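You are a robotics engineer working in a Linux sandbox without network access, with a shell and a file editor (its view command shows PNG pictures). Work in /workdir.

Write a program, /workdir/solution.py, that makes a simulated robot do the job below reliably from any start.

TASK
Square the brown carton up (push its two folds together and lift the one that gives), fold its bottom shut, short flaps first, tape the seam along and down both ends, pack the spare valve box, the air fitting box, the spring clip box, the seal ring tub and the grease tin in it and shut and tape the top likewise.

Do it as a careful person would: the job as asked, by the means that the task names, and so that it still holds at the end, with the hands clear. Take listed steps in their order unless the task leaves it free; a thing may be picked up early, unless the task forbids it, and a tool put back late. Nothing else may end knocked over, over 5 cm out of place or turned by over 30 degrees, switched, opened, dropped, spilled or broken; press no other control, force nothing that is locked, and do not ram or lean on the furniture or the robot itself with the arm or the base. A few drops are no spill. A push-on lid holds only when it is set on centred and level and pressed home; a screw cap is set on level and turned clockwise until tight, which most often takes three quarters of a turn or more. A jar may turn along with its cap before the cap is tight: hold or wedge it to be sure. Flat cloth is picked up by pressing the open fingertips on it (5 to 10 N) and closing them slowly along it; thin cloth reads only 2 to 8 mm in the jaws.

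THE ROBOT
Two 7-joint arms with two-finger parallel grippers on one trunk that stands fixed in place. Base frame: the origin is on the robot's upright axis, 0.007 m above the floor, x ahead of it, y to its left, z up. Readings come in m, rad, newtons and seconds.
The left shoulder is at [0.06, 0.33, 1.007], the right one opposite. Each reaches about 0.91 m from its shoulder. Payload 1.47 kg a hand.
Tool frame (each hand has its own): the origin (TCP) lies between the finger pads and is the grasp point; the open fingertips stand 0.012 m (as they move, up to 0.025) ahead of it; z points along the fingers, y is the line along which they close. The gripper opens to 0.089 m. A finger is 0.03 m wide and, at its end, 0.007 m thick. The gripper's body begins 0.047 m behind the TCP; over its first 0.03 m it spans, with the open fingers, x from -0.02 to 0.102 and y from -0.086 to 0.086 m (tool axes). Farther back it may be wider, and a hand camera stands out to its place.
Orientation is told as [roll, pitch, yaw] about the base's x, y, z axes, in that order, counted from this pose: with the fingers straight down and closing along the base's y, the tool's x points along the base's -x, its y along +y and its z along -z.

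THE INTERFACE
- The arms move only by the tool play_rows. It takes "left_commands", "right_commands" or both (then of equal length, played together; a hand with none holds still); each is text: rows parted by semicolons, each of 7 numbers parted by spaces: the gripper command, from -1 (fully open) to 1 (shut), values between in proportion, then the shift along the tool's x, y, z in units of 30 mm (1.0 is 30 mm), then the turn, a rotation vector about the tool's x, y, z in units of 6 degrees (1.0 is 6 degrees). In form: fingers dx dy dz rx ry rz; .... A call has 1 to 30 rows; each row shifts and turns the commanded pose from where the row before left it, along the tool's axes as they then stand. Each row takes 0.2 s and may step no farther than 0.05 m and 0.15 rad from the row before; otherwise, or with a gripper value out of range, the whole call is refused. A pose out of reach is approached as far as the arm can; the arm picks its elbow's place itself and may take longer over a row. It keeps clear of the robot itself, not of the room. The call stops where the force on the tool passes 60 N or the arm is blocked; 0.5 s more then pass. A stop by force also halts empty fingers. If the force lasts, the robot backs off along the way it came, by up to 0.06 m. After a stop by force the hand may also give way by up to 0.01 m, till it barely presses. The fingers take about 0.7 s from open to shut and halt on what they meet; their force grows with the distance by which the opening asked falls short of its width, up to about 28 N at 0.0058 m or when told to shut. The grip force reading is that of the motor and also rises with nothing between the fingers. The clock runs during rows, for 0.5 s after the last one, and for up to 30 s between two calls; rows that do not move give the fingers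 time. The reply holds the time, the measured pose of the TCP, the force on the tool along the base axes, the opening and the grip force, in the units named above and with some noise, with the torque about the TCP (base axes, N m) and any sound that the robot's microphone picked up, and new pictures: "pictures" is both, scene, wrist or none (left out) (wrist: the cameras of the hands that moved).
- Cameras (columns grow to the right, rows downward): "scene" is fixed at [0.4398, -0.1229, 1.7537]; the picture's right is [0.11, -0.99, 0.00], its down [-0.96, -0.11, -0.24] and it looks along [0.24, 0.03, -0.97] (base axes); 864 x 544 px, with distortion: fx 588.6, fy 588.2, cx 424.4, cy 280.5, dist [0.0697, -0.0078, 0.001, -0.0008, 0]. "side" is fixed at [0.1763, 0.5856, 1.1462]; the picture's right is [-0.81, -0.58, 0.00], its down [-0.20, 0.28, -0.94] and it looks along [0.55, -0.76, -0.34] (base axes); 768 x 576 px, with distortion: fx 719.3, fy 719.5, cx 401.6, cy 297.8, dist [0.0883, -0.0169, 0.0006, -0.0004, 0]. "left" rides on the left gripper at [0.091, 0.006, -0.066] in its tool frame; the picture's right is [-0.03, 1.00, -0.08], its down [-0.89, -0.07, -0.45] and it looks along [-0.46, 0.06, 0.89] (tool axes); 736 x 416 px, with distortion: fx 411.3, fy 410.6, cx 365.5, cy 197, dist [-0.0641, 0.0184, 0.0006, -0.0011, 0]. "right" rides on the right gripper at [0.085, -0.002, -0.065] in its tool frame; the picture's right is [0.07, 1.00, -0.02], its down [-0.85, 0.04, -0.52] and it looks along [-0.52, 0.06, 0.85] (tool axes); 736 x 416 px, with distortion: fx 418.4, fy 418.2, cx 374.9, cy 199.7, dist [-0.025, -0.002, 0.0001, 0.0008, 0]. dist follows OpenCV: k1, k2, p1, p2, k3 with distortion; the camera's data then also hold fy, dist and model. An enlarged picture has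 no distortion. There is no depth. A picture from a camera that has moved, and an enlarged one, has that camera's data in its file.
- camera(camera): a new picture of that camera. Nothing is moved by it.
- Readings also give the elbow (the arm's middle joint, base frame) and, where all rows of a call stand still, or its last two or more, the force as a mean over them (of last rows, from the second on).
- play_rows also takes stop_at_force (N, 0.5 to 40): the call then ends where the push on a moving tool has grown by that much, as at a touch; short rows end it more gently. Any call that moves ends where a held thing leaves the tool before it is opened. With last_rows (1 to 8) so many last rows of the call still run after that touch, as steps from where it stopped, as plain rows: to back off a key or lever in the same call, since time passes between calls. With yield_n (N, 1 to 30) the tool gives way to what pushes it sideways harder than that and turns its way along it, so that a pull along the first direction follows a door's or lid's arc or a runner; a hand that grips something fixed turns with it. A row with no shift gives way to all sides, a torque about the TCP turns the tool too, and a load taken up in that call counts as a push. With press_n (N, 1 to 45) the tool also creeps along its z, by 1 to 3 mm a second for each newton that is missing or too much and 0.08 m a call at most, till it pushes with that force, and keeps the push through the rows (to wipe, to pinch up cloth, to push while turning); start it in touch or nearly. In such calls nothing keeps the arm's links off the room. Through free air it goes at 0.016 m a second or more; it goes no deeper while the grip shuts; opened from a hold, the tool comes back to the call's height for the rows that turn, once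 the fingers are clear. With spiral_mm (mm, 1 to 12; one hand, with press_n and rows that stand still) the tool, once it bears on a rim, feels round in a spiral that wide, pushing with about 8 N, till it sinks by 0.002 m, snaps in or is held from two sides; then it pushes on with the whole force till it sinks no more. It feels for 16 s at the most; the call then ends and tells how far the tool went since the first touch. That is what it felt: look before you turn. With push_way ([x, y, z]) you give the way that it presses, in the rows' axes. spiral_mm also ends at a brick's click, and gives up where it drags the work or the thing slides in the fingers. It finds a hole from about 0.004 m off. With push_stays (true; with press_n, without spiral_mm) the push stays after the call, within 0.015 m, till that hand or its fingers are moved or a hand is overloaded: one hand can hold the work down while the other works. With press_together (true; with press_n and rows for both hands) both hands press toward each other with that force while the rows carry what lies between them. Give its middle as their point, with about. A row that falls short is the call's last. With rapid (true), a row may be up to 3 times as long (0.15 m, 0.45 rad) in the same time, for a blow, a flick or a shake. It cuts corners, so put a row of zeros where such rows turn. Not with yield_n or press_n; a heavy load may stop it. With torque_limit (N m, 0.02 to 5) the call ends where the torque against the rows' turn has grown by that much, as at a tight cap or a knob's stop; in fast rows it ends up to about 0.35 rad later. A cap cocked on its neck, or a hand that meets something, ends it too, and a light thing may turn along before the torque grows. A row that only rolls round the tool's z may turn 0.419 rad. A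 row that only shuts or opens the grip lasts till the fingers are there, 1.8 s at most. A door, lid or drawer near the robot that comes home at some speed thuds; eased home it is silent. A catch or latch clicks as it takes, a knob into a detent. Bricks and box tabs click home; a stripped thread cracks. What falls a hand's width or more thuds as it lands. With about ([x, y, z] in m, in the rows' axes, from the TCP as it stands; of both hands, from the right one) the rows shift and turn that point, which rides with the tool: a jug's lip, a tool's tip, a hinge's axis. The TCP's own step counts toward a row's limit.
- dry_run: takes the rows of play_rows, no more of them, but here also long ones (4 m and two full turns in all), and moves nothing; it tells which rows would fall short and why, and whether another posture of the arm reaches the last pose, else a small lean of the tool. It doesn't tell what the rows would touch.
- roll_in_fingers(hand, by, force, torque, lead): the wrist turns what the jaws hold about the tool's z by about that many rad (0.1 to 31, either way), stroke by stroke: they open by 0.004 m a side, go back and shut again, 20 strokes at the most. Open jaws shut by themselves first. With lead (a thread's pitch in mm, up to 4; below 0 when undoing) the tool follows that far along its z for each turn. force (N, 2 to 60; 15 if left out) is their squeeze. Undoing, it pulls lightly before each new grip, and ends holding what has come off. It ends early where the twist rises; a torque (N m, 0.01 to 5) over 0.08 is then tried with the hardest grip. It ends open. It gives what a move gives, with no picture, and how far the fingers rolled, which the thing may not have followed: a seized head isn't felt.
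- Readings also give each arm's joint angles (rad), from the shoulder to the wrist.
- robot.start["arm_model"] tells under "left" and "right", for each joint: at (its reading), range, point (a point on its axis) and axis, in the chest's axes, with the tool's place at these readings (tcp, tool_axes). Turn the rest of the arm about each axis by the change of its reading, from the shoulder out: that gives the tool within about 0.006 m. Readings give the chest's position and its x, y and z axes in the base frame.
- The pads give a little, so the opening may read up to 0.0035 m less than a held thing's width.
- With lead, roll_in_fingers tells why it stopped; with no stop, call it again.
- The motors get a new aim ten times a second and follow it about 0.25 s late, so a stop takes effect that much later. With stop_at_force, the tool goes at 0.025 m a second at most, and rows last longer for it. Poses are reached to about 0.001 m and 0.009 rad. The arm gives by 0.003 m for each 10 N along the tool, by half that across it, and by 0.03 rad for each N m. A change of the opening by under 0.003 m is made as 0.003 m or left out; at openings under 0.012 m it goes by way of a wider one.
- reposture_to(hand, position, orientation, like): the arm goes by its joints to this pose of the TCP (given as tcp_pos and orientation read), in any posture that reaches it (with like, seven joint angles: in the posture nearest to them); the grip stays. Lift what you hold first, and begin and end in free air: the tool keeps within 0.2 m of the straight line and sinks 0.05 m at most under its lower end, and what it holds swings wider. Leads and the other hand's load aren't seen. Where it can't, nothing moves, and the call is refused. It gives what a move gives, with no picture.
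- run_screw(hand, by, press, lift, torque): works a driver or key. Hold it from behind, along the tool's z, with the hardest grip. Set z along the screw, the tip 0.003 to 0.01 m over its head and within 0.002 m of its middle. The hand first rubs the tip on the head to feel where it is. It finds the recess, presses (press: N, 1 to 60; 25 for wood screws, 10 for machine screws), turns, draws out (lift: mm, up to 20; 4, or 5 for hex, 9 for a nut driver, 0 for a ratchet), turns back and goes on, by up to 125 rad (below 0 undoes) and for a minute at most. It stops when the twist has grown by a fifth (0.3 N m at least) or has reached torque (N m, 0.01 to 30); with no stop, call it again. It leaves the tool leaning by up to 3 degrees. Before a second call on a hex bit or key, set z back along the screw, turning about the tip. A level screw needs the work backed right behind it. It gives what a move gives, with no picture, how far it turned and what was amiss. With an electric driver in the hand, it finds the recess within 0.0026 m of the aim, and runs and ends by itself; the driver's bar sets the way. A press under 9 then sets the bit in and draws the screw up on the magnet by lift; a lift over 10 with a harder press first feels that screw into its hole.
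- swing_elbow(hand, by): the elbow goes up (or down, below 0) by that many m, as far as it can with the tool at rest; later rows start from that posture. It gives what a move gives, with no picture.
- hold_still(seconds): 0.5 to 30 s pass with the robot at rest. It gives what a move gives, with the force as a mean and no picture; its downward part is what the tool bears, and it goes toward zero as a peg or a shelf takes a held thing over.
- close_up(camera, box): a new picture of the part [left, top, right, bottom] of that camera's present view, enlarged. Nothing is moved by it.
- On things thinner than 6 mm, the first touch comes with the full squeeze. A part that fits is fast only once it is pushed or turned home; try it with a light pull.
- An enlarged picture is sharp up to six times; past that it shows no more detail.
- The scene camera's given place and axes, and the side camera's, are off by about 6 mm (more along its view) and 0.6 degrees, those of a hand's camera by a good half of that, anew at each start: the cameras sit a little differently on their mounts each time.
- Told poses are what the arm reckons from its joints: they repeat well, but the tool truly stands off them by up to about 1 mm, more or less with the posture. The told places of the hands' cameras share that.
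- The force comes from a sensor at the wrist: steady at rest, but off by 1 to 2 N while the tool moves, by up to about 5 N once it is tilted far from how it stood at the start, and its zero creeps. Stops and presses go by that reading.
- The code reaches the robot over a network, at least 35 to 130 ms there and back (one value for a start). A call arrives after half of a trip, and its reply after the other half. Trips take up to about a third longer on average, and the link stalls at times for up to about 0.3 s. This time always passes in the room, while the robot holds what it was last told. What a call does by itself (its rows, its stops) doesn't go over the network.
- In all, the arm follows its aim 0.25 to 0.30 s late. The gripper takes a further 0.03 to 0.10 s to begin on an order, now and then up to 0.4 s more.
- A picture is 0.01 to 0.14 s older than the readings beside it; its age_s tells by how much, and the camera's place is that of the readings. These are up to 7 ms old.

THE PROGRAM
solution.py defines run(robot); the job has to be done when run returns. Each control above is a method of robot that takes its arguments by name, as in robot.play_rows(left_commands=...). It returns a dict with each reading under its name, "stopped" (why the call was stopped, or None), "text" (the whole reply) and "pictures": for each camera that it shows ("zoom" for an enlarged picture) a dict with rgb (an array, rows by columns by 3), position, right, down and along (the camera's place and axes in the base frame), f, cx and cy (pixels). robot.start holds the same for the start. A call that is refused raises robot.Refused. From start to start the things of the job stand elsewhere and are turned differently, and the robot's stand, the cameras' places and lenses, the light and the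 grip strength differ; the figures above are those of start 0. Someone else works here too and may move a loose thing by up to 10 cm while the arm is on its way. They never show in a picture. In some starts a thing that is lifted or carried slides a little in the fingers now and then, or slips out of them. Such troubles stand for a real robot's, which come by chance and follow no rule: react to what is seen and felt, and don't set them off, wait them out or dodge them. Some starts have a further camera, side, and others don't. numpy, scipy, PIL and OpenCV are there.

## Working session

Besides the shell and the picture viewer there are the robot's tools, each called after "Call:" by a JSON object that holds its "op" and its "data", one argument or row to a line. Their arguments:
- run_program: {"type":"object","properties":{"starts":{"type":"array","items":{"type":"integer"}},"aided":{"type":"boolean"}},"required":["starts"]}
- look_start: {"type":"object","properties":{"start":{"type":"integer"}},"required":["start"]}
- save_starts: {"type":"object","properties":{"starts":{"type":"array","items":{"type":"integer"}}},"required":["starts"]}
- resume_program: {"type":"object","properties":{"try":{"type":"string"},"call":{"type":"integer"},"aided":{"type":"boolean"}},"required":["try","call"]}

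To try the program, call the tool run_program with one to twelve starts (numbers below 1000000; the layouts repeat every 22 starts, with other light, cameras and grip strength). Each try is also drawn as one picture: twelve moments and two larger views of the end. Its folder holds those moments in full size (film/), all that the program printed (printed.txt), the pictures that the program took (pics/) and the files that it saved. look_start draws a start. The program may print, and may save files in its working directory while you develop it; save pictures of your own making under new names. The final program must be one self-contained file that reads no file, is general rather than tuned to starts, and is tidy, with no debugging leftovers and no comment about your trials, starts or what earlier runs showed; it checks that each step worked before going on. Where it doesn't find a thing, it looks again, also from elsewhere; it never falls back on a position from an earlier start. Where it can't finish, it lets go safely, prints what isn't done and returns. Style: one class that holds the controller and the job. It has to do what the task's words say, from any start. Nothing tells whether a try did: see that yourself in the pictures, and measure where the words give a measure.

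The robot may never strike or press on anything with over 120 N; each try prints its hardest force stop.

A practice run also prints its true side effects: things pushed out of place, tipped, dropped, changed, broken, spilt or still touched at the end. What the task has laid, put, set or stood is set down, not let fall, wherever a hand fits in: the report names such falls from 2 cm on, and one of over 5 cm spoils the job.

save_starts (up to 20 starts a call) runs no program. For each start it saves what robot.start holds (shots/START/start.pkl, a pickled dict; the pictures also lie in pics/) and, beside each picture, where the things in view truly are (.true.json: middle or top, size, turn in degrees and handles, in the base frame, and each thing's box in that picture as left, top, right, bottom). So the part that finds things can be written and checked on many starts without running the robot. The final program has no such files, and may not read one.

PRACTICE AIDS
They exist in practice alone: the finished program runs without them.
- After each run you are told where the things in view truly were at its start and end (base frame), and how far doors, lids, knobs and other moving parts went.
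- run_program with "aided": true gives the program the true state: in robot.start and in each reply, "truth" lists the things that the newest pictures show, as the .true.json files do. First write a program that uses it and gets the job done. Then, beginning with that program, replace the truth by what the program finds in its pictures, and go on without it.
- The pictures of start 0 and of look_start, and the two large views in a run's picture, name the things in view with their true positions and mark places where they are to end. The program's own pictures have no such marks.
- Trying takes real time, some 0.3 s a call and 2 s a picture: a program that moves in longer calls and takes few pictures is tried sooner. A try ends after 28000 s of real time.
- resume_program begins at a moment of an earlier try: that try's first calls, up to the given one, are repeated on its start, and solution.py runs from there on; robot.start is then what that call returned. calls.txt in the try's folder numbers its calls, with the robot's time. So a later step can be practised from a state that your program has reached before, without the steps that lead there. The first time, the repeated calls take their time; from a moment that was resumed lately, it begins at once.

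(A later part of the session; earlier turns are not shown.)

```bash
cd /workdir && wc -l src/*.py && cat dev/build.py && cat src/a_head.py
```

```text
   355 src/a_head.py
   227 src/b_ctl.py
   350 src/c_see.py
   933 src/d_job.py
     4 src/e_run.py
  1869 total
"""build.py final | build.py dev [last] [extra.py]"""
import sys,glob
src=''.join(open(f).read() for f in sorted(glob.glob('/workdir/src/[a-d]_*.py')))
a=sys.argv[1:]; extra=''
if a[-1].endswith('.py'): extra=open(a.pop()).read()
if a[0]=='final': out=''.join(l for l in src.splitlines(True) if 'self.dbg' not in l)+open('/workdir/src/e_run.py').read()
else: out=src+open('/workdir/dev/shim.py').read()+'LAST=%d\n'%(int(a[1]) if len(a)>1 else 99)
out+=extra
open('/workdir/solution.py','w').write(out); compile(out,'s','exec')
"""Squares up a carton, shuts and tapes its bottom, packs five items, and shuts and tapes its top.

Lengths are in metres and angles in degrees. A pose is a pair: position and rotation matrix. A heading is a
level direction, counted from the base's x axis.
"""
import itertools

import cv2
import numpy as np
from scipy.optimize import least_squares
from scipy.spatial import KDTree
from scipy.spatial.transform import Rotation

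X, Y, Z = np.eye(3)
DOWN = np.diag([-1.0, 1.0, -1.0])
RING = np.array([(np.cos(angle), np.sin(angle), 0) for angle in np.arange(48) * np.pi / 24])
HANDS = ("left", "right")

# The robot.
OPEN = 0.0888
STIFFNESS = 1150.0  # N/m at the tool
TIP = np.array([0, 0, 0.024])  # the end of the shut fingers, in the tool frame
LENS = np.array([0.088, 0, -0.066])
STRETCH = 0.014  # how much farther a stretched arm gets than what counts as its reach
PITCHES = (10, 25, 40)  # at which the left hand can take an item from the table
POSTURE_PIN = [0.19, 0.87, 1.08, 1.91, -1.95, 1.31, 0.54]
POSTURE_TAPE = [-0.73, 0.6, 0.9, 1.3, 0.46, 1.1, 1.87]
POSTURE_ROLL = [-1.3, 0.6, 0.5, 2.5, 2.3, 1.3, 2.6]
POSTURE_TIP = {"left": [0.45, 0.46, -0.33, 2.03, 2.11, 1.19, -2.25],
               "right": [0.16, 0.8, -0.72, 1.69, 1.83, 1.86, -2.08]}

# The carton: half its inside length and width, its board and flaps, and the height of its walls' middle
# over the table in each of the three ways in which it rests.
HALF_LENGTH, HALF_WIDTH, BOARD, FLAP = 0.12, 0.085, 0.0036, 0.086
HALF_HEIGHT = 0.0505  # from the walls' middle to the hinge of a long flap
SHORT_DROP = 0.004  # how much lower the short flaps are hinged
ON_SIDE, ON_FLAPS, ON_BOTTOM = 0.0886, 0.1365, 0.0525
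ACROSS, ASKEW = 90, 150  # headings of its length: for work from both ends, and for folding, packing and taping

# The tape gun's frame: the origin is the roller's middle, x points from the handle toward the roller, and z is
# up while the gun lies on its side.
GUN_HALF_WIDTH = 0.029
GUN_GRIP, GUN_PITCH = np.array([-0.190, 0.033, 0.002]), 38
GUN_MIDDLE, GUN_END = np.array([-0.1415, 0.0505, 0]), np.array([-0.272, 0.033, 0])
GUN_HUB, HUB_RADIUS, ROLL_RADIUS = np.array([-0.105, 0.0595, 0.029]), 0.0352, 0.053
GUN_HANDLE, HANDLE_SIZE = np.array([-0.229, 0.033, 0]), (0.132, 0.02, 0.028)
GUN_PARTS = (-0.105, 0.06, 0.11, 0.11), (-0.15, 0.033, 0.3, 0.022), (-0.08, 0.012, 0.19, 0.05)  # x, y, length, width
ROLLER = 0.0115
GUN_GIVE = 0.0014  # m/N by which the wrist gives to a push on the roller square to the handle

# Colours: a range of hues and the least saturation, in a picture that is balanced to show the table white.
BROWN, RED = ((15, 45), 0.22), ((-45, 15), 0.18)
YELLOW, GREEN, BLUE = ((37, 85), 0.15), ((100, 195), 0.11), ((200, 250), 0.25)
# Where the tape gun's red ends and its tape's brown begins depends on the light.
GUN_REDS = ((-45, 3), 0.28), ((-45, 11), 0.18), ((-45, 16), 0.18), ((-45, 21), 0.18)

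# Items are sought up to this x, and from this y on; to the right of that lies the tape gun.
FAR_END, GUN_SIDE = 1.0, -0.4

# The items in the order of packing. size: usual length, width and height. slot: where it is set down, along and
# across the carton. turn, pitch: how the hand stands there. lead: how far ahead of its middle it is gripped.
# sweep: how far along and at what pitch the fingers then push it over to the wall, where they do not fit when open.
TUB = "seal ring tub"
ITEMS = {
    "spare valve box": dict(size=(0.095, 0.046, 0.038), round=False, colour=BLUE,
                            slot=(0.059, -0.002), turn=0, pitch=4, lead=0.018, sweep=(0.059, -2)),
    "spring clip box": dict(size=(0.080, 0.044, 0.030), round=False, colour=GREEN,
                            slot=(-0.047, -0.002), turn=0, pitch=18, lead=-0.018, sweep=(-0.049, 22)),
    TUB: dict(size=(0.050, 0.050, 0.040), round=True, colour=None,
              slot=(0.011, 0.007), turn=47, pitch=19, lead=0, sweep=None),
    "air fitting box": dict(size=(0.075, 0.050, 0.034), round=False, colour=YELLOW,
                            slot=(-0.064, 0.032), turn=34, pitch=30, lead=-0.012, sweep=None),
    "grease tin": dict(size=(0.052, 0.052, 0.032), round=True, colour=RED,
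                       slot=(0.074, 0.015), turn=-33, pitch=-14, lead=0, sweep=None),
}


def unit(vector):
    return np.asarray(vector, float) / np.linalg.norm(vector)


def sin(angle):
    return np.sin(np.radians(angle))


def cos(angle):
    return np.cos(np.radians(angle))


def wrap(angle):
    return (angle + 180) % 360 - 180


def level(heading):
    return np.array([cos(heading), sin(heading), 0])


def heading_of(vector):
    return np.degrees(np.arctan2(vector[1], vector[0]))


def turn(axis, angle):
    return Rotation.from_rotvec(unit(axis) * np.radians(angle)).as_matrix()


def tool(heading, pitch=0, roll=0):
    """Fingers down and the camera toward heading; pitch swings the fingers that way, roll to the left of it."""
    return turn(Z, heading) @ turn(X, roll) @ turn(Y, -pitch) @ np.diag([1.0, -1.0, -1.0])


def placed(point, rotation, spot=TIP):
    """The pose that brings a spot of the tool to a point."""
    return point - rotation @ spot, rotation


def shifted(pose, by):
    return pose[0] + by, pose[1]


def resting(hand):
    """The pose in which an arm is up and out of the way, and its camera overlooks its side of the table."""
    return np.array([0.52, 0.24 if hand == "left" else -0.47, 1.27]), tool(0, 37)


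def grip_on_gun(x=0, y=0, z=0, sag=0):
    """The hand's pose in the gun's frame, after the gun has slid, and has sagged about the fingertips."""
    return placed(GUN_GRIP + [x, y, z] + tool(0, GUN_PITCH) @ TIP, tool(0, GUN_PITCH + sag))


def viewing(point, heading, slant, distance):
    """The pose in which a hand's camera looks at a point from a distance; slant counts from straight down."""
    return placed(point + distance * (cos(slant) * Z - sin(slant) * level(heading)), tool(heading, slant + 31), LENS)


def touching(point, normal, rotation):
    """The pose in which the shut fingers just touch a surface at a point."""
    way = -rotation.T @ normal
    corner = np.append(np.clip(4 * way[:2], -1, 1) * [0.010, 0.002], TIP[2] - 0.005)
    return placed(point, rotation, corner + 0.005 * way)


def distance_to(thing, points):
    """How far points are from an upright box or cylinder."""
    local = (np.atleast_2d(points) - thing["foot"]) @ turn(Z, thing["heading"])
    half = np.array(thing["size"][:2]) / 2
    if thing["round"]:
        aside = np.linalg.norm(local[:, :2], axis=1) - half[0]
    else:
        beyond = np.abs(local[:, :2]) - half
        aside = np.linalg.norm(np.maximum(beyond, 0), axis=1) + np.minimum(beyond.max(axis=1), 0)
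    return np.maximum(aside, local[:, 2] - thing["size"][2])


def block(foot, heading, size, is_round=False):
    """An upright box or cylinder: the middle of its foot, the heading of its length, and its length, width and height."""
    return dict(foot=np.array(foot), heading=heading, size=np.array(size), round=is_round)


def outline_of(thing):
    """Points round the foot of an upright box or cylinder."""
    points = RING if thing["round"] else RING / np.abs(RING).max(axis=1, keepdims=True)
    return thing["foot"] + (points * thing["size"] / 2) @ turn(Z, thing["heading"]).T


def hand_points(pose, opening):
    """The outermost points of a hand: fingers, knuckles, body, camera and wrist."""
    spots = []
    for side in (1, -1):
        for x in (-0.0155, 0, 0.0155):
            spots += [(x, side * (opening / 2 + 0.0065), 0.022), (x, side * (opening / 2 + 0.0125), 0.008),
                      (x, side * opening / 2, 0.022)]
        spots += [(0, side * (0.054 + 0.38 * opening), -0.055), (-0.056, side * 0.017, -0.082),
                  (0.11, side * 0.021, -0.07), (0, side * 0.05, -0.16), (side * 0.05, 0, -0.16)]
    return pose[0] + np.array(spots) @ pose[1].T


def project(picture, points):
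    """The pixels at which a picture shows points."""
    axes = np.array([picture["right"], picture["down"], picture["along"]])
    local = (points - np.asarray(picture["position"])) @ axes.T
    x, y = local[..., 0] / local[..., 2], local[..., 1] / local[..., 2]
    k1, k2, p1, p2, k3 = picture.get("dist", np.zeros(5))
    r2 = x * x + y * y
    gain = 1 + r2 * (k1 + r2 * (k2 + r2 * k3))
    u = x * gain + 2 * p1 * x * y + p2 * (r2 + 2 * x * x)
    v = y * gain + p1 * (r2 + 2 * y * y) + 2 * p2 * x * y
    return np.stack([picture["f"] * u + picture["cx"], picture.get("fy", picture["f"]) * v + picture["cy"]], -1)


def rays(picture, pixels):
    """The directions in which a picture's pixels look."""
    lens = np.array([[picture["f"], 0, picture["cx"]], [0, picture.get("fy", picture["f"]), picture["cy"]], [0, 0, 1]])
    pixels = np.asarray(pixels, float).reshape(-1, 1, 2)
    flat = cv2.undistortPoints(pixels, lens, np.asarray(picture.get("dist", np.zeros(5)), float)).reshape(-1, 2)
    return flat @ np.array([picture["right"], picture["down"]]) + picture["along"]


def on_level(picture, pixels, height):
    """The points at a height that a picture shows at pixels."""
    ways = rays(picture, pixels)
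    return picture["position"] + ways * (height - picture["position"][2]) / ways[:, 2:]


def remounted(picture, error):
    """A picture with its camera shifted and turned (in rad) along its own axes."""
    axes = np.array([picture["right"], picture["down"], picture["along"]])
    right, down, along = Rotation.from_rotvec(error[3:]).as_matrix() @ axes
    return dict(picture, position=picture["position"] + error[:3] @ axes, right=right, down=down, along=along)


def mount_error(pictures):
    """The shift and turn of a camera with which its rays to the features that its pictures share come to meet."""
    sift, pairs = cv2.SIFT_create(contrastThreshold=0.015), {}
    features = [sift.detectAndCompute(cv2.cvtColor(picture["rgb"], cv2.COLOR_RGB2GRAY), None) for picture in pictures]
    for a, b in itertools.combinations(range(len(pictures)), 2):
        pixels = [(features[a][0][best.queryIdx].pt, features[b][0][best.trainIdx].pt)
                  for best, second in cv2.BFMatcher().knnMatch(features[a][1], features[b][1], 2)
                  if best.distance < 0.75 * second.distance]
        if pixels:
            pairs[a, b] = np.array(pixels) - 0.25  # SIFT tells its places a quarter of a pixel too far on
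    spread = np.repeat([0.0035, 0.006], 3)

    def misses(error, slack):
        views, terms = [remounted(picture, error) for picture in pictures], [0.3 * error / spread]
        for (a, b), pixels in pairs.items():
            base = unit(views[a]["position"] - views[b]["position"])
            ways = np.array([rays(views[a], pixels[:, 0]), rays(views[b], pixels[:, 1])])
            normals = np.cross(ways, base)
            gaps = views[a]["f"] * np.sum(normals[0] * ways[1], axis=1) / np.linalg.norm(normals, axis=(0, 2))
            terms.append(gaps / np.hypot(slack, gaps))
        return np.concatenate(terms)

    error = np.zeros(6)
    for slack in (6, 2, 0.7):
        error = least_squares(misses, error, args=(slack,), x_scale=spread).x
    return error


def table_colour(picture, height):
    """The table's colour in a picture: that of the palest spots on it that are not overexposed."""
    grid = itertools.product(np.arange(0.55, 0.85, 0.01), np.arange(-0.65, 0.3, 0.01), [height])
    pixels = project(picture, np.array(list(grid)))
    columns, rows = pixels[in_view(picture, pixels)].astype(int).T
    colours = picture["rgb"][rows, columns]
    pale = 0.85 * np.percentile(colours.min(axis=1), 85)
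    colours = sorted(colours[colours.max(axis=1) < 250], key=min)
    return np.median(colours[-max(40, sum(min(colour) >= pale for colour in colours)):], axis=0)


def balanced(picture, white):
    """A picture with a copy added in which a colour counts as white; what is overexposed takes on no tint."""
    colours = picture["rgb"] / white
    colours = np.where(picture["rgb"] > 250, colours.max(axis=2, keepdims=True), colours)
    return dict(picture, balanced=cv2.GaussianBlur(colours.astype(np.float32), (0, 0), 0.8))


def sample(picture, pixels):
    """The colours at a grid of pixels, with the table's colour as white."""
    return cv2.remap(picture["balanced"], pixels.astype(np.float32), None, cv2.INTER_LINEAR,
                     borderMode=cv2.BORDER_REPLICATE)


def in_view(picture, pixels, margin=3):
    return np.all((pixels > margin) & (pixels < np.array(picture["rgb"].shape[1::-1]) - 1 - margin), axis=-1)


def coloured(colours, hues, saturation):
    """Which of a grid of colours lie in a range of hues and are saturated enough."""
    hue, strength, value = cv2.split(cv2.cvtColor(colours, cv2.COLOR_RGB2HSV))
    return ((hue - hues[0]) % 360 < hues[1] - hues[0]) & (strength > saturation) & (strength * value > 0.05)


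def patches(picture, hues, saturation):
    """The outlines of the patches of a colour, the largest first."""
    mask = cv2.morphologyEx(coloured(picture["balanced"], hues, saturation).astype(np.uint8), cv2.MORPH_CLOSE, None)
    cv2.drawContours(mask, cv2.findContours(mask, cv2.RETR_EXTERNAL, cv2.CHAIN_APPROX_NONE)[0], -1, 1, cv2.FILLED)
    mask = cv2.morphologyEx(mask, cv2.MORPH_OPEN, cv2.getStructuringElement(cv2.MORPH_ELLIPSE, (9, 9)))
    outlines = cv2.findContours(mask, cv2.RETR_EXTERNAL, cv2.CHAIN_APPROX_NONE)[0]
    return [sharpened(picture, outline[:, 0].astype(float), np.ptp)
            for outline in sorted(outlines, key=cv2.contourArea, reverse=True) if in_view(picture, outline).sum() > 45]


def sharpened(picture, outline, measure):
    """An outline, moved to where a measure of colour drops most steeply, and without the picture's border."""
    normals = (np.roll(outline, 3, axis=0) - np.roll(outline, -3, axis=0))[:, ::-1] * [1, -1]
    normals /= np.linalg.norm(normals, axis=1, keepdims=True) + 1e-9
    lines = outline[:, None] + np.arange(-3, 2.1, 0.2)[:, None] * normals[:, None]
    inner, outer = (measure(sample(picture, lines + by * normals[:, None]), axis=2) for by in (-1, 1))
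    return lines[np.arange(len(outline)), np.argmax(inner - outer, axis=1)][in_view(picture, outline)]


def corners_of(thing):
    """Points that span an upright box or cylinder."""
    foot = outline_of(thing) if thing["round"] else outline_of(thing)[6::12]
    return np.vstack([foot, foot + thing["size"][2] * Z])


def rims_of(thing):
    """Points that span the cylinder that lies across a box and fills it."""
    rims = np.vstack([RING[:, [0, 2, 1]] + side * Y + Z for side in (1, -1)])
    return thing["foot"] + (rims * thing["size"] / 2) @ turn(Z, thing["heading"]).T


def spread_of(picture, outline, height):
    """The middle, the length and width, and the heading of the rectangle round an outline at a height."""
    middle, sides, heading = cv2.minAreaRect(on_level(picture, outline, height)[:, :2].astype(np.float32))
    return middle, sorted(sides, reverse=True), heading + 90 * (sides[0] < sides[1])


def best_of(fits):
    return max(fits, key=lambda fit: fit["share"], default=None)


def silhouette(picture, corners):
    """The polygon as which a picture, once rid of its distortion, shows a convex body."""
    pixels = project({**picture, "dist": np.zeros(5)}, corners)
    return pixels[cv2.convexHull(pixels.astype(np.float32), returnPoints=False)[:, 0]]


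def fit_shape(sights, shape, guesses, spread):
    """Fits a convex body to outlines, each given with its picture.

    shape turns numbers into the body's corners; they are sought about each of the guesses, give or take spread.
    Returns the best numbers, and the share of the body's silhouette that the first outline bears out.
    """
    sights = [(picture, project({**picture, "dist": np.zeros(5)}, picture["position"] + rays(picture, outline)))
              for picture, outline in sights if len(outline)]

    def misses(numbers, guess, slack):
        terms = [0.5 * (numbers - guess) / spread]
        for picture, outline in sights:
            polygon = silhouette(picture, shape(*numbers))
            normals = (np.roll(polygon, -1, axis=0) - polygon)[:, ::-1] * [1, -1]
            normals /= np.linalg.norm(normals, axis=1, keepdims=True)
            gaps = np.max(outline @ normals.T - np.sum(polygon * normals, axis=1), axis=1)
            terms.append(gaps / np.hypot(slack, gaps))
        return np.concatenate(terms)

    def fit(guess):
        numbers = np.array(guess, float)
        for slack in (25, 6, 1.5):
            numbers = least_squares(misses, numbers, args=(guess, slack), x_scale=spread, max_nfev=25).x
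        return numbers

    def share(numbers, picture, outline):
        polygon = silhouette(picture, shape(*numbers))
        rim = np.vstack([np.linspace(a, b, int(np.linalg.norm(b - a)) + 1)
                         for a, b in zip(polygon, np.roll(polygon, 1, axis=0))])
        gaps = KDTree(outline).query(rim)[0]
        return np.mean(np.exp(-(gaps / (2.5 + len(rim) / 500)) ** 2))

    if not sights:
        return guesses[0], 0
    best = max(map(fit, guesses), key=lambda numbers: sum(share(numbers, *sight) for sight in sights))
    return best, share(best, *sights[0])
```

```bash
cd /workdir && cat src/b_ctl.py src/e_run.py
```

```text
class CartonPacker:
    """The controller and the job. A step that cannot be done raises RuntimeError."""

    def __init__(self, robot):
        self.robot = robot
        self.now = robot.start
        self.arms = {hand: self.read_arm(hand) for hand in HANDS}
        self.aim = {hand: self.pose(hand) for hand in HANDS}
        self.opening = {hand: self.now[hand + "_opening"] for hand in HANDS}
        self.holding = {hand: False for hand in HANDS}
        self.sounds = []
        self.whites = {}  # the table's colour in each camera
        self.mounts = {hand: np.zeros(6) for hand in HANDS}  # the shift and turn by which each camera is off
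        self.table = 0.76  # its height: a guess for the first look, then felt
        self.edges = []  # its front and left edge, each as an inward normal and a distance
        self.spot = np.array([0.63, -0.15, self.table])  # where on it the carton is worked on
        self.brink = None  # where by its front edge a fallen tape gun is brought
        self.foot, self.heading, self.middle = None, ACROSS, ON_SIDE  # how the carton rests
        self.seam_held = False  # whether the left hand keeps the flaps down
        self.items = {}  # those that are on the table
        self.packed = []
        self.gun = None  # the tape gun's pose on the table
        self.gun_home = None
        self.gun_in_hand = grip_on_gun()
        self.gun_as_gripped = None  # the slip that the camera tells while there is none
        self.handle_width = None  # the opening with which it was gripped
        self.gun_weight = None  # the force that the wrist reads while the gun touches nothing

    # ------------------------------------------------------------------------------------------------ kinematics

    def read_arm(self, hand):
        start = self.robot.start
        model = start["arm_model"][hand]
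        axes, origin = np.array(start["chest axes"]), np.array(start["chest position"])
        return dict(at=np.array(model["at"]), range=np.array(model["range"]).T,
                    points=np.array(model["point"]) @ axes + origin,
                    axes=np.array([unit(axis) for axis in np.array(model["axis"]) @ axes]),
                    tcp=np.array(model["tcp"]) @ axes + origin,
                    rotation=Rotation.from_matrix((np.array(model["tool_axes"]) @ axes).T).as_matrix())

    def forward(self, hand, joints):
        """The tool's pose at these joint angles, and the Jacobian."""
        arm = self.arms[hand]
        turns = Rotation.from_rotvec(arm["axes"] * (joints - arm["at"])[:, None]).as_matrix()
        rotation, shift = np.eye(3), np.zeros(3)
        points, axes = np.empty((7, 3)), np.empty((7, 3))
        for i in range(7):
            points[i], axes[i] = rotation @ arm["points"][i] + shift, rotation @ arm["axes"][i]
            rotation = rotation @ turns[i]
            shift = points[i] - rotation @ arm["points"][i]
        tcp = rotation @ arm["tcp"] + shift
        return (tcp, rotation @ arm["rotation"]), np.vstack([np.cross(axes, tcp - points).T, 0.3 * axes.T])

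    def inverse(self, hand, pose, like=None):
        """Joint angles for a pose, near a posture; by default the one with the elbow up."""
        if like is None:
            side = 1 if hand == "left" else -1
            bearing = self.bearing(hand, pose[0])
            roll = wrap(heading_of(pose[1][:, 0]) - bearing)
            like = [-side * np.radians(bearing), 0.4, 0, 1.5, 0, 1.0, side * np.radians(roll)]
        joints = np.array(like, float)
        low, high = self.arms[hand]["range"]
        for _ in range(200):
            (tcp, rotation), jacobian = self.forward(hand, joints)
            error = np.append(pose[0] - tcp, 0.3 * Rotation.from_matrix(pose[1] @ rotation.T).as_rotvec())
            size = np.linalg.norm(error)
            if size < 3e-4:
                return joints
            step = jacobian.T @ np.linalg.solve(jacobian @ jacobian.T + (1e-5 + 0.02 * size) * np.eye(6), error)
            joints = np.clip(joints + step * min(1, 0.4 / np.abs(step).max()), low + 0.02, high - 0.02)
        raise RuntimeError(f"the {hand} arm does not reach {np.round(pose[0], 3)}")

    def bearing(self, hand, point):
        return heading_of(point - self.arms[hand]["points"][0])

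    def overreach(self, hand, pose):
        """By how much the wrist is too far from the shoulder in a pose."""
        along = pose[1][:, 2]
        wrist = pose[0] - 0.247 * along - self.arms[hand]["points"][0]
        return max(np.linalg.norm(wrist - 0.076 * unit(wrist - along * (wrist @ along))) - 0.632, 0)

    def within_reach(self, hand, pose):
        return self.overreach(hand, pose) == 0

    # ---------------------------------------------------------------------------------------------------- motion

    def call(self, control, **arguments):
        """Uses one of the robot's controls, takes in its reply, and checks that nothing held is lost."""
        reply = getattr(self.robot, control)(**arguments)
        if "left_tcp_pos" in reply:
            self.now = reply
        if reply.get("stopped") or "out of reach" in reply["text"]:
            self.aim = {hand: self.pose(hand) for hand in HANDS}
        for line in reply["text"].splitlines():
            if line.startswith("heard:"):
                self.sounds += [sound.strip() for sound in line[6:].split(",")]
        for hand in HANDS:
            if self.holding[hand] and not self.has_hold(hand):
                self.holding[hand] = False
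                self.aim[hand] = self.pose(hand)
                raise RuntimeError(f"what the {hand} hand held has slipped out")
        return reply

    def pose(self, hand):
        rotation = Rotation.from_euler("xyz", self.now[hand + "_orientation"]).as_matrix() @ DOWN
        return np.array(self.now[hand + "_tcp_pos"]), rotation

    def force(self, hand):
        return np.array(self.now[hand + "_wrist_force"])

    def has_hold(self, hand):
        return self.now[hand + "_opening"] > 0.004 and self.now[hand + "_finger_force"] > 1.5

    def move(self, speed=0.2, spin=40, **ways):
        """Takes the hands named (left=, right=) through a pose or a list of poses, in step.

        With stop_at_force, it returns whether a touch ended the move.
        """
        options = {key: ways.pop(key) for key in list(ways) if key not in HANDS}
        ways = {hand: [way] if isinstance(way, tuple) else way for hand, way in ways.items()}
        steps, last = [], {hand: self.aim[hand] for hand in ways}
        for poses in zip(*ways.values()):
            goal = dict(zip(ways, poses))
            shifts = {hand: goal[hand][0] - last[hand][0] for hand in ways}
            turns = {hand: Rotation.from_matrix(last[hand][1].T @ goal[hand][1]).as_rotvec() for hand in ways}
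            seconds = max(max(np.linalg.norm(shifts[hand]) / speed, np.degrees(np.linalg.norm(turns[hand])) / spin)
                          for hand in ways)
            for part in np.linspace(0, 1, int(seconds / 0.2) + 2)[1:]:
                steps.append({hand: (last[hand][0] + part * shifts[hand],
                                     last[hand][1] @ Rotation.from_rotvec(part * turns[hand]).as_matrix())
                              for hand in ways})
            last = goal
        for first in range(0, len(steps), 30):
            chunk = steps[first:first + 30]
            commands = {hand + "_commands": ";".join(self.row(hand, step[hand]) for step in chunk) for hand in ways}
            reply = self.call("play_rows", **commands, **options)
            if "out of reach" in reply["text"]:
                raise RuntimeError("a pose was out of reach")
            if not reply["stopped"]:
                continue
            if "left the tool" not in reply["stopped"]:
                if "stop_at_force" in options:
                    return True
                raise RuntimeError("a move was stopped: " + reply["stopped"])
            done = np.argmin([sum(np.linalg.norm(step[hand][0] - self.aim[hand][0])
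                                  + 0.1 * np.linalg.norm(step[hand][1] - self.aim[hand][1]) for hand in ways)
                              for step in chunk])
            rest = {hand: [step[hand] for step in steps[first + done:]] for hand in ways}
            return self.move(speed, spin, **rest, **options)
        return False

    def row(self, hand, pose):
        """The row that takes a hand on from its aim to a pose, which becomes its aim."""
        position, rotation = self.aim[hand]
        self.aim[hand] = pose
        numbers = [np.clip(1 - 2 * self.opening[hand] / OPEN, -1, 1), *(rotation.T @ (pose[0] - position) / 0.03),
                   *(Rotation.from_matrix(rotation.T @ pose[1]).as_rotvec(degrees=True) / 6)]
        return " ".join(f"{number:.5f}" for number in numbers)

    def move_pairs(self, pairs, **options):
        return self.move(left=[pair[0] for pair in pairs], right=[pair[1] for pair in pairs], **options)

    def shift(self, hand, *steps, **options):
        """Moves a hand by one vector after another."""
        return self.move(**{hand: [shifted(self.aim[hand], by) for by in np.cumsum(steps, axis=0)]}, **options)

    def fingers(self, hand, opening):
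        self.opening[hand] = opening
        self.move(**{hand: self.aim[hand]})

    def travel(self, hand, pose, like=None):
        """Takes an arm through free air to a pose, in a chosen posture."""
        if all(np.allclose(new, old, atol=0.01) for new, old in zip(pose, self.aim[hand])):
            return
        goal = self.inverse(hand, pose, like)
        for parts in (1, 3, 8):
            start = np.array(self.now[hand + "_joint angles"])
            try:
                for part in range(1, parts + 1):
                    joints = start + (goal - start) * part / parts
                    self.reposture(hand, pose if part == parts else self.forward(hand, joints)[0], joints)
                return
            except self.robot.Refused:
                continue
        raise RuntimeError(f"the {hand} arm found no way to {np.round(pose[0], 3)}")

    def reposture(self, hand, pose, joints):
        for _ in range(3):
            reply = self.call("reposture_to", hand=hand, position=pose[0].tolist(), like=joints.tolist(),
                              orientation=Rotation.from_matrix(pose[1] @ DOWN).as_euler("xyz").tolist())
            self.aim[hand] = self.pose(hand)
            if not reply["stopped"]:
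                return
            if "left the tool" not in reply["stopped"]:
                break
        raise RuntimeError("a move was stopped: " + reply["stopped"])

    def rest(self, hand):
        self.travel(hand, resting(hand))

    def hooking(self, hand, top, to_edge, way, *obstacles):
        """The pose from which to drag a thing by a vector: behind its edge or, if that is too far off, on its top."""
        poses = []
        for behind, twist, pitch in itertools.product((True, False), (0, 25, 50, 75), (20, 35, 45, 52, 58)):
            heading = self.bearing(hand, top) + twist
            offset = to_edge + 0.009 + 0.016 * abs(sin(heading - heading_of(way)))
            pose = touching(top - (offset * unit(way) + 0.007 * Z if behind else 0.01 * Z), Z, tool(heading, pitch))
            points = np.vstack([hand_points(shifted(pose, part * way), 0.02) for part in (0, 0.5, 1)])
            if all(distance_to(thing, points).min() > 0.01 for thing in obstacles):
                poses.append(pose)
        if not poses:
            raise RuntimeError("a thing lies where the fingers cannot get at it")
        return min(poses, key=lambda pose: self.overreach(hand, pose))

    def drag(self, hand, pose, way, opening=0.02, press=20):
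        """Lowers the fingers to a pose and slides a thing by a vector; if they land on it, they press on it."""
        self.fingers(hand, opening)
        self.travel(hand, shifted(pose, 0.09 * Z))
        self.move(**{hand: shifted(pose, 0.06 * Z)}, speed=0.05)
        if self.move(**{hand: pose}, stop_at_force=3):
            if self.pose(hand)[0][2] - pose[0][2] > 0.028:
                raise RuntimeError("something is in the fingers' way")
            self.shift(hand, -press / STIFFNESS * Z, speed=0.04)
        self.shift(hand, way + 0.009 * unit(way), speed=0.07)
        self.shift(hand, 0.1 * Z)


def run(robot):
    CartonPacker(robot).do_job()
```

```bash
cd /workdir && cat src/c_see.py
```

```text
    # --------------------------------------------------------------------------------- finding things in pictures

    def find_edges(self, pictures):
        """Finds the table's front and left edge: straight lines at its height, across which all pictures show a step."""
        def steps(heading, distances, stretch):
            points = distances[:, None, None] * level(heading) + stretch[:, None] * level(heading + 90) + self.table * Z
            total, count = 0, 1
            for picture in pictures:
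                pixels = [project(picture, points + by * level(heading)) for by in (0.004, -0.004)]
                inner, outer = (np.log(sample(picture, side) + 0.02) for side in pixels)
                plain = (in_view(picture, pixels[1]) & (np.ptp([inner, outer], axis=3).max(axis=0) < 0.3))[..., None]
                total, count = total + plain * np.clip(inner - outer, -0.3, 0.3), count + plain
            return np.percentile(np.linalg.norm(cv2.blur(total / count, (7, 3)), axis=2), 35, axis=1)

        twists, distances = np.arange(-12, 12.1, 1), np.arange(0.42, 0.6, 0.002)
        scores = np.array([steps(twist, distances, np.arange(-0.06, 0.3, 0.004) - 0.5 * sin(twist)) for twist in twists])
        row, column = np.unravel_index(scores.argmax(), scores.shape)
        twist, front = twists[row], distances[column]
        self.dbg0 = scores
        distances = level(twist - 90) @ [0.6, 0.22, 0] - np.arange(0, 0.4, 0.002)
        scores = steps(twist - 90, distances, front + np.arange(0.02, 0.36, 0.004))
        self.dbg = scores
        self.edges = [(level(twist), front), (level(twist - 90), distances[np.argmax(scores > 0.4 * scores.max())] - 0.004)]

    def find_item(self, picture, name):
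        """An item as a picture shows it on the table, or None. Glare pales it, so several saturations are tried."""
        kind, found = ITEMS[name], []
        if not kind["colour"]:
            return self.find_by_lid(picture, *kind["size"][1:])
        hues, saturation = kind["colour"]
        for outline in (outline for part in (1, 2, 0.6) for outline in patches(picture, hues, part * saturation)):
            found += self.fit_item(picture, outline, kind)
            if any(item["share"] > 0.88 for item in found):
                break
        return best_of(found)

    def fit_item(self, picture, outline, kind):
        """The ways in which an item can rest on the table so as to show an outline.

        A round item that may be on its side counts as an upright one that is wide enough to contain it.
        """
        length, width, height = kind["size"]
        (x, y), sides, heading = spread_of(picture, outline, self.table + height / 2)
        if not (0.7 * length < sides[0] < 2.2 * length and self.inside_table(np.array([x, y, 0])) > -0.01
                and x < FAR_END and y > GUN_SIDE):
            return
        for on_side in (False, True):
            def item(x, y, heading, scale):
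                across, up = width * scale, height * (1 if kind["round"] else scale)
                size = (length * scale, up, across) if on_side else (length * scale, across, up)
                return block((x, y, self.table), heading, size, kind["round"])

            def shape(*numbers):
                return (rims_of if kind["round"] and on_side else corners_of)(item(*numbers))

            twists = [0] if kind["round"] and not on_side else (0, 45, 90, 135)
            guesses = [(x, y, heading + twist, 1) for twist in twists]
            numbers, share = fit_shape([(picture, outline)], shape, guesses, (0.03, 0.03, 60, 0.04))
            found = dict(item(*numbers), share=share - 0.2 * on_side * (not kind["round"]))
            if kind["round"] and (on_side or not kind["colour"]):
                found["size"] = np.array([1.3 * width, 1.3 * width, height])
            if share > 0.7 and abs(numbers[3] - 1) < 0.18:
                yield found

    def white_spots(self, picture, height):
        """A grid at a height over the table, where on it a picture is white, and what gives the brightness all round."""
        grid = np.moveaxis(np.mgrid[0.44:FAR_END:0.002, GUN_SIDE:0.55:0.002, 0:1][..., 0], 0, -1)
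        grid += (self.table + height) * Z
        pixels = project(picture, grid)
        colours = sample(picture, pixels)
        brightness = np.log(colours.min(axis=2) + 0.02)
        white = in_view(picture, pixels) & ~coloured(colours, (0, 360), 0.3) & ~coloured(colours, (-25, 70), 0.16)
        white = (cv2.blur(white * 1.0, (17, 17)) > 0.9) & (cv2.blur(brightness, (17, 17)) > -0.5)

        def around(radius):
            shifts = [np.column_stack([np.eye(2), way[1::-1] * radius / 0.002]) for way in RING[::2]]
            return np.array([cv2.warpAffine(brightness, shift, brightness.shape[::-1]) for shift in shifts])

        return grid, white & (self.inside_table(grid) > 0), around

    def find_by_lid(self, picture, width, height):
        """An upright tub, by the disc at its height that looks most like a white lid with lettering, or None."""
        def lid(x, y, scale):
            return [x, y, self.table + height] + scale * width / 2 * RING

        grid, white, around = self.white_spots(picture, height)
        radii, rim = np.arange(0.023, 0.028, 0.001), around(0.021)
        steps = np.array([np.clip(around(r - 0.002) - around(r + 0.002), -0.1, 0.1).mean(axis=0) for r in radii])
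        lettering = np.clip(np.median(rim, axis=0) - cv2.blur(around(0)[0], (13, 13)), -0.15, 0.15)
        scores = (steps + 0.25 * lettering - 0.2 * rim.std(axis=0)) * white
        size, row, column = np.unravel_index(scores.argmax(), scores.shape)
        self.dbg = scores.max()
        if scores.max() < 0.082:
            return None
        outline = sharpened(picture, project(picture, grid[row, column] + radii[size] * RING), np.min)
        (x, y, scale), share = fit_shape([(picture, outline)], lid, [(*grid[row, column, :2], 1)], (0.03, 0.03, 0.04))
        tub = block((x, y, self.table), 0, (scale * width, scale * width, height), True)
        return tub if share > 0.5 and abs(scale - 1) < 0.18 else None

    def fit_white_patch(self, picture, name):
        """The fits of a white item, however it lies, to the patch that stands out best from the shadow round it."""
        grid, white, around = self.white_spots(picture, 0.025)
        points, steps = grid.reshape(-1, 3), 0
        for radius in np.arange(0.018, 0.034, 0.003):
            steps = np.clip(around(radius) - around(radius + 0.003), steps, 0.1)
        scores = (cv2.blur(steps.mean(axis=0), (3, 3)) * white * (self.inside_table(grid) > 0.03)).ravel()
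        for other in self.others(name):
            scores[distance_to(other, points - 0.025 * Z) < 0.015] = 0
        if scores.max() < 0.07:
            return []
        spokes = np.array([np.outer(np.arange(0.013, 0.043, 0.0005), level(heading)) for heading in range(360)])
        pixels = project(picture, points[scores.argmax()] + spokes)
        brightness = sample(picture, pixels).min(axis=2)
        edges = np.argmax(brightness[:, :-4] - brightness[:, 4:], axis=1) + 2
        return self.fit_item(picture, pixels[range(360), edges], ITEMS[name])

    def fit_carton(self, pictures, shape, guesses, spread):
        """Fits a shape of the carton to what is brown in the pictures; it is sought about the largest patch too."""
        sights = [(picture, patches(picture, *BROWN)) for picture in pictures]
        if not sights[0][1]:
            return None
        numbers, share = fit_shape([(picture, np.vstack(outlines)[::2]) for picture, outlines in sights if outlines],
                                   shape, guesses(sights[0][1][0].mean(axis=0)), spread)
        self.dbg = share, shape(*numbers)
        if share < 0.5:
            return None
        self.foot, self.heading = np.array([*numbers[:2], self.table]), numbers[2]
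        return numbers[3]

    def find_sleeve(self, *pictures):
        """Finds the carton while it lies on a long wall; returns the angle by which it is open, or None."""
        def shape(x, y, heading, angle):
            angle = min(angle, 130)
            rise = 2 * HALF_WIDTH * np.array([-cos(angle), 0, sin(angle)]) + BOARD * Z
            foot = np.array([(along * (HALF_LENGTH + BOARD * sin(angle) - 0.001), across * ON_FLAPS, BOARD)
                             for along in (1, -1) for across in (1, -1)])
            return [x, y, self.table] + np.vstack([foot, foot + rise]) @ turn(Z, heading).T

        def guesses(pixel):
            return [(*(on_level(pictures[0], pixel, self.table + 2 * HALF_WIDTH * sin(angle))[0]
                       + HALF_WIDTH * cos(angle) * level(heading))[:2], heading, angle)
                    for heading in (65, 90, 115) for angle in (2, 35, 85)]

        return self.fit_carton(pictures, shape, guesses, (0.05, 0.05, 30, 30))

    def find_carton(self, picture, shut):
        """Finds the carton while it stands; returns by how much it is out of square, or None."""
        height = self.middle + (HALF_HEIGHT + BOARD / 2 if shut else ON_FLAPS - 0.002)

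        def shape(x, y, heading, shear, splay):
            foot = np.array([along * (HALF_LENGTH + BOARD) * X + across * (HALF_WIDTH + BOARD) * level(90 + shear)
                             for along in (1, -1) for across in (1, -1)])
            return [x, y, self.table] + np.vstack([foot, foot * (1 + splay) + height * Z]) @ turn(Z, heading).T

        def guesses(pixel):
            x, y, _ = on_level(picture, pixel, self.table + height)[0]
            return [(*self.foot[:2], self.heading, 0, 0)] + [(x, y, self.heading + twist, 0, 0) for twist in (-40, 0, 40)]

        return self.fit_carton([picture], shape, guesses, (0.05, 0.05, 30, 0.5 if shut else 10, 0.02))

    def find_gun_parts(self, picture, height):
        """The fits of the tape gun's red hub, and those of its red handle, to what a picture shows; the best first."""
        middle, hubs, handles = self.table + height, [], []

        def hub(x, y):
            return [x, y, middle + GUN_HUB[2]] + HUB_RADIUS * RING

        def handle(x, y, heading):
            return corners_of(block([x, y, middle - HANDLE_SIZE[2] / 2], heading, HANDLE_SIZE))

        for outline in (outline for red in GUN_REDS for outline in patches(picture, *red)):
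            place, (length, width), heading = spread_of(picture, outline, middle + 0.02)
            if place[1] < -0.9:  # beside the table
                continue
            if 0.04 < length < 0.16 and width < 0.6 * length:
                handles.append(fit_shape([(picture, outline)], handle, [(*place, heading)], (0.05, 0.05, 30)))
            if 0.05 < length < 0.09:
                guesses = [place + by * level(heading + 90)[:2] for by in (0, 0.02, -0.02)]
                hubs.append(fit_shape([(picture, outline)], hub, guesses, (0.05, 0.05)))
        self.dbg = hubs, handles
        return [sorted(fits, key=lambda fit: -fit[1]) for fits in (hubs, handles)]

    def find_gun(self, picture):
        """The pose of the tape gun if it lies on the table, on either side, or None."""
        middle = self.table + GUN_HALF_WIDTH
        for (centre, share), ((x, y, heading), _) in itertools.product(*self.find_gun_parts(picture, GUN_HALF_WIDTH)):
            # While the gun lies hub down, its side plate hides most of the hub.
            for twist, (flip, least_share) in itertools.product((0, 180), ((0, 0.4), (180, 0.22))):
                axes = turn(Z, heading + twist) @ turn(X, flip)
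                origin = np.append(centre - (axes @ GUN_HUB)[:2], middle)
                misfit = np.abs(([x, y, middle] - origin) @ axes - GUN_HANDLE)
                if share > least_share and misfit[0] < 0.07 and misfit[1] < 0.015:
                    return origin, axes
        return None

    def find_standing_gun(self, picture):
        """Roughly the pose of the tape gun if it stands on edge, by its handle and the tape ahead of that, or None."""
        for ((x, y, heading), _), twist in itertools.product(self.find_gun_parts(picture, 0.045)[1], (0, 180)):
            axes = turn(Z, heading + twist) @ turn(X, 90)
            origin = [x, y, self.table + 0.045] - axes @ (GUN_HANDLE + 0.015 * X)
            roll = origin + (GUN_HUB * [1, 1, 0] + 0.02 * RING) @ axes.T
            brown = coloured(sample(picture, project(picture, roll[None])), *BROWN)
            if brown.mean() > 0.6 and distance_to(self.standing_carton(), roll).min() > 0:
                return origin, axes
        return None

    def find_gun_in_hand(self, picture):
        """How far the gun seems to have slid and sagged in the fingers, by its hub, or None."""
        position, rotation = self.pose("right")

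        def hub(*slip):
            place, axes = grip_on_gun(*slip)
            return position + (GUN_HUB + HUB_RADIUS * RING - place) @ axes @ rotation.T

        fits = [fit_shape([(picture, outline)], hub, [(0, 0, 0, 4)], (0.005, 0.002, 0.0003, 5))
                for red in GUN_REDS for outline in patches(picture, *red)[:2]]
        fits = [fit for fit in fits if np.all(np.abs(fit[0]) < (0.014, 0.005, 0.008, 16))]
        slip, share = max(fits, key=lambda fit: fit[1], default=(None, 0))
        return slip if share > 0.2 else None

    def shows_tape(self, picture, places):
        """Whether a picture shows a band unlike the card to both sides at all these places, each along and down."""
        top, fine = self.middle + HALF_HEIGHT + BOARD / 2, np.arange(-0.004, 0.005, 0.001)
        contrasts = []
        for along, down in places:
            points = np.array([[self.at(along, across + by, top - down) for by in fine] for across in (-0.036, -0.012, 0.012, 0.036)])
            bands = np.log(sample(picture, project(picture, points)).mean(axis=1) + 0.02)
            contrasts.append(np.linalg.norm([-0.5, 0.5, 0.5, -0.5] @ bands))
        self.dbg = contrasts
        return min(contrasts) > 0.065

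    # --------------------------------------------------------------------------------------------------- looking

    def picture(self, camera, open_hand=True):
        """A picture with its camera's place and colours corrected."""
        if camera in HANDS and open_hand and self.opening[camera] < OPEN:
            self.fingers(camera, OPEN)
        picture = self.call("camera", camera=camera)["pictures"][camera]
        if camera not in self.whites:
            self.whites[camera] = table_colour(picture, self.table)
        return remounted(balanced(picture, self.whites[camera]), self.mounts.get(camera, np.zeros(6)))

    def pictures_from(self, hand, *poses):
        """Pictures from one pose after another, for as long as they are asked for; the scene camera's comes last."""
        for pose in poses:
            self.travel(hand, pose)
            yield self.picture(hand)
        self.rest(hand)
        yield self.picture("scene")

    def calibrate(self, hand):
        """Finds how far a hand's camera is off its given place, by views from several sides, which it returns."""
        point = np.array([0.64, 0.12 if hand == "left" else -0.42, self.table])
        views = ((45, 25, 0.5), (60, 0, 0.42), (0, -20, 0.36), (0, 0, 0.3), (0, 28, 0.34), (-60, 0, 0.42), (-45, 25, 0.5))
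        poses = [viewing(point, *view) for view in views] + [resting(hand)]
        pictures = list(itertools.islice(self.pictures_from(hand, *poses), len(poses)))
        self.mounts[hand] = mount_error(pictures)
        return [remounted(picture, self.mounts[hand]) for picture in pictures]

    def look_for_items(self):
        """Finds the items that are not yet packed."""
        missing, pictures = [name for name in ITEMS if name not in self.packed], []
        views = ((0.78, 0.1, 0, 18), (0.58, 0.12, 0, 0), (0.7, 0.02, -50, 10), (0.68, 0.25, 50, 0))
        poses = [viewing(np.array([x, y, self.table]), heading, slant, 0.5) for x, y, heading, slant in views]
        for picture in self.pictures_from("left", resting("left"), *poses):
            pictures.append(picture)
            found = {name: item for name in missing if (item := self.find_item(picture, name))}
            self.items.update(found)
            missing = [name for name in missing if name not in found]
            if not missing:
                return
        if missing == [TUB]:
            fits = [fit for picture in pictures[:-1] for fit in self.fit_white_patch(picture, TUB)]
            if fits:
                self.items[TUB] = best_of(fits)
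                return
        raise RuntimeError("not found: " + ", ".join(missing))

    def look_closely(self, hand, name, pose):
        """Measures an item from just short of a pose, and stays there; returns False if it has been moved."""
        near, before = shifted(pose, 0.03 * Z - 0.075 * pose[1][:, 2]), self.items[name]["foot"]
        self.travel(hand, near)
        item = self.find_item(self.picture(hand), name)
        if item and np.linalg.norm(item["foot"] - before) < 0.015:
            self.items[name] = item
            return True
        self.rest(hand)
        self.look_for_items()
        if np.linalg.norm(self.items[name]["foot"] - before) > 0.005:
            return False
        self.travel(hand, near)
        return True

    def overlook_carton(self):
        """Pictures of the work spot from above, the first from straight above."""
        yield from self.pictures_from("right", (self.spot + [-0.05, -0.04, 0.52], tool(0, 33)),
                                      viewing(self.spot + 0.1 * Z, 50, 20, 0.5), resting("right"))
        raise RuntimeError("the carton was not found as it should be")

    def look_at_sleeve(self):
        """Finds the lying carton and returns how far it is open, which shows best from the left."""
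        self.rest("left")
        for picture in self.overlook_carton():
            angle = self.find_sleeve(picture, self.picture("left"))
            if angle is not None:
                return angle

    def look_at_carton(self, shut):
        self.rest("left")
        for picture in self.overlook_carton():
            if self.find_carton(picture, shut) is not None:
                return picture

    def look_at_seam(self):
        """Finds the shut carton past the left hand, which holds it."""
        top = self.at(-0.02, 0, self.middle + HALF_HEIGHT)
        pictures = self.pictures_from("right", viewing(top, 55, 28, 0.4), viewing(top, 35, 32, 0.44))
        if all(self.find_carton(picture, shut=True) is None for picture in pictures):
            raise RuntimeError("the carton was not found shut")

    def look_for_gun(self):
        views, pictures = ((0.8, -0.58, 0, 20), (0.68, -0.65, -40, 5), (0.75, -0.3, 35, 22)), []
        poses = [viewing(np.array([x, y, self.table]), heading, slant, 0.5) for x, y, heading, slant in views]
        for picture in self.pictures_from("right", resting("right"), *poses):
            pictures.append(picture)
            self.gun = self.find_gun(picture)
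            if self.gun:
                return
        self.gun = next(filter(None, map(self.find_standing_gun, pictures)), None)
        if not self.gun:
            raise RuntimeError("the tape gun was not found")

    def look_closely_at_gun(self):
        """Measures the gun from above its handle; returns False if it is seen to have been moved."""
        self.travel("right", shifted(self.holding_gun(self.gun), 0.1 * Z))
        before, self.gun = self.gun, self.find_gun(self.picture("right")) or self.gun
        return np.linalg.norm(self.gun[0] - before[0]) < 0.025

    def tape_is_laid(self):
        """Whether tape is seen all along the seam and down both ends."""
        if not self.shows_tape(self.look_at_carton(shut=True), [(along, 0) for along in np.linspace(-0.11, 0.11, 12)]):
            return False
        for hand, end, across, heading in (("left", 1, 0.11, -65), ("right", -1, -0.15, 62)):
            self.travel(hand, placed(self.at(0.265 * end + 0.015, across, self.middle + 0.25), tool(heading, 68), LENS))
            picture = self.picture(hand)
            self.rest(hand)
            if not self.shows_tape(picture, [(end * (HALF_LENGTH + BOARD), down) for down in (0.016, 0.032, 0.052)]):
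                return False
        return True
```

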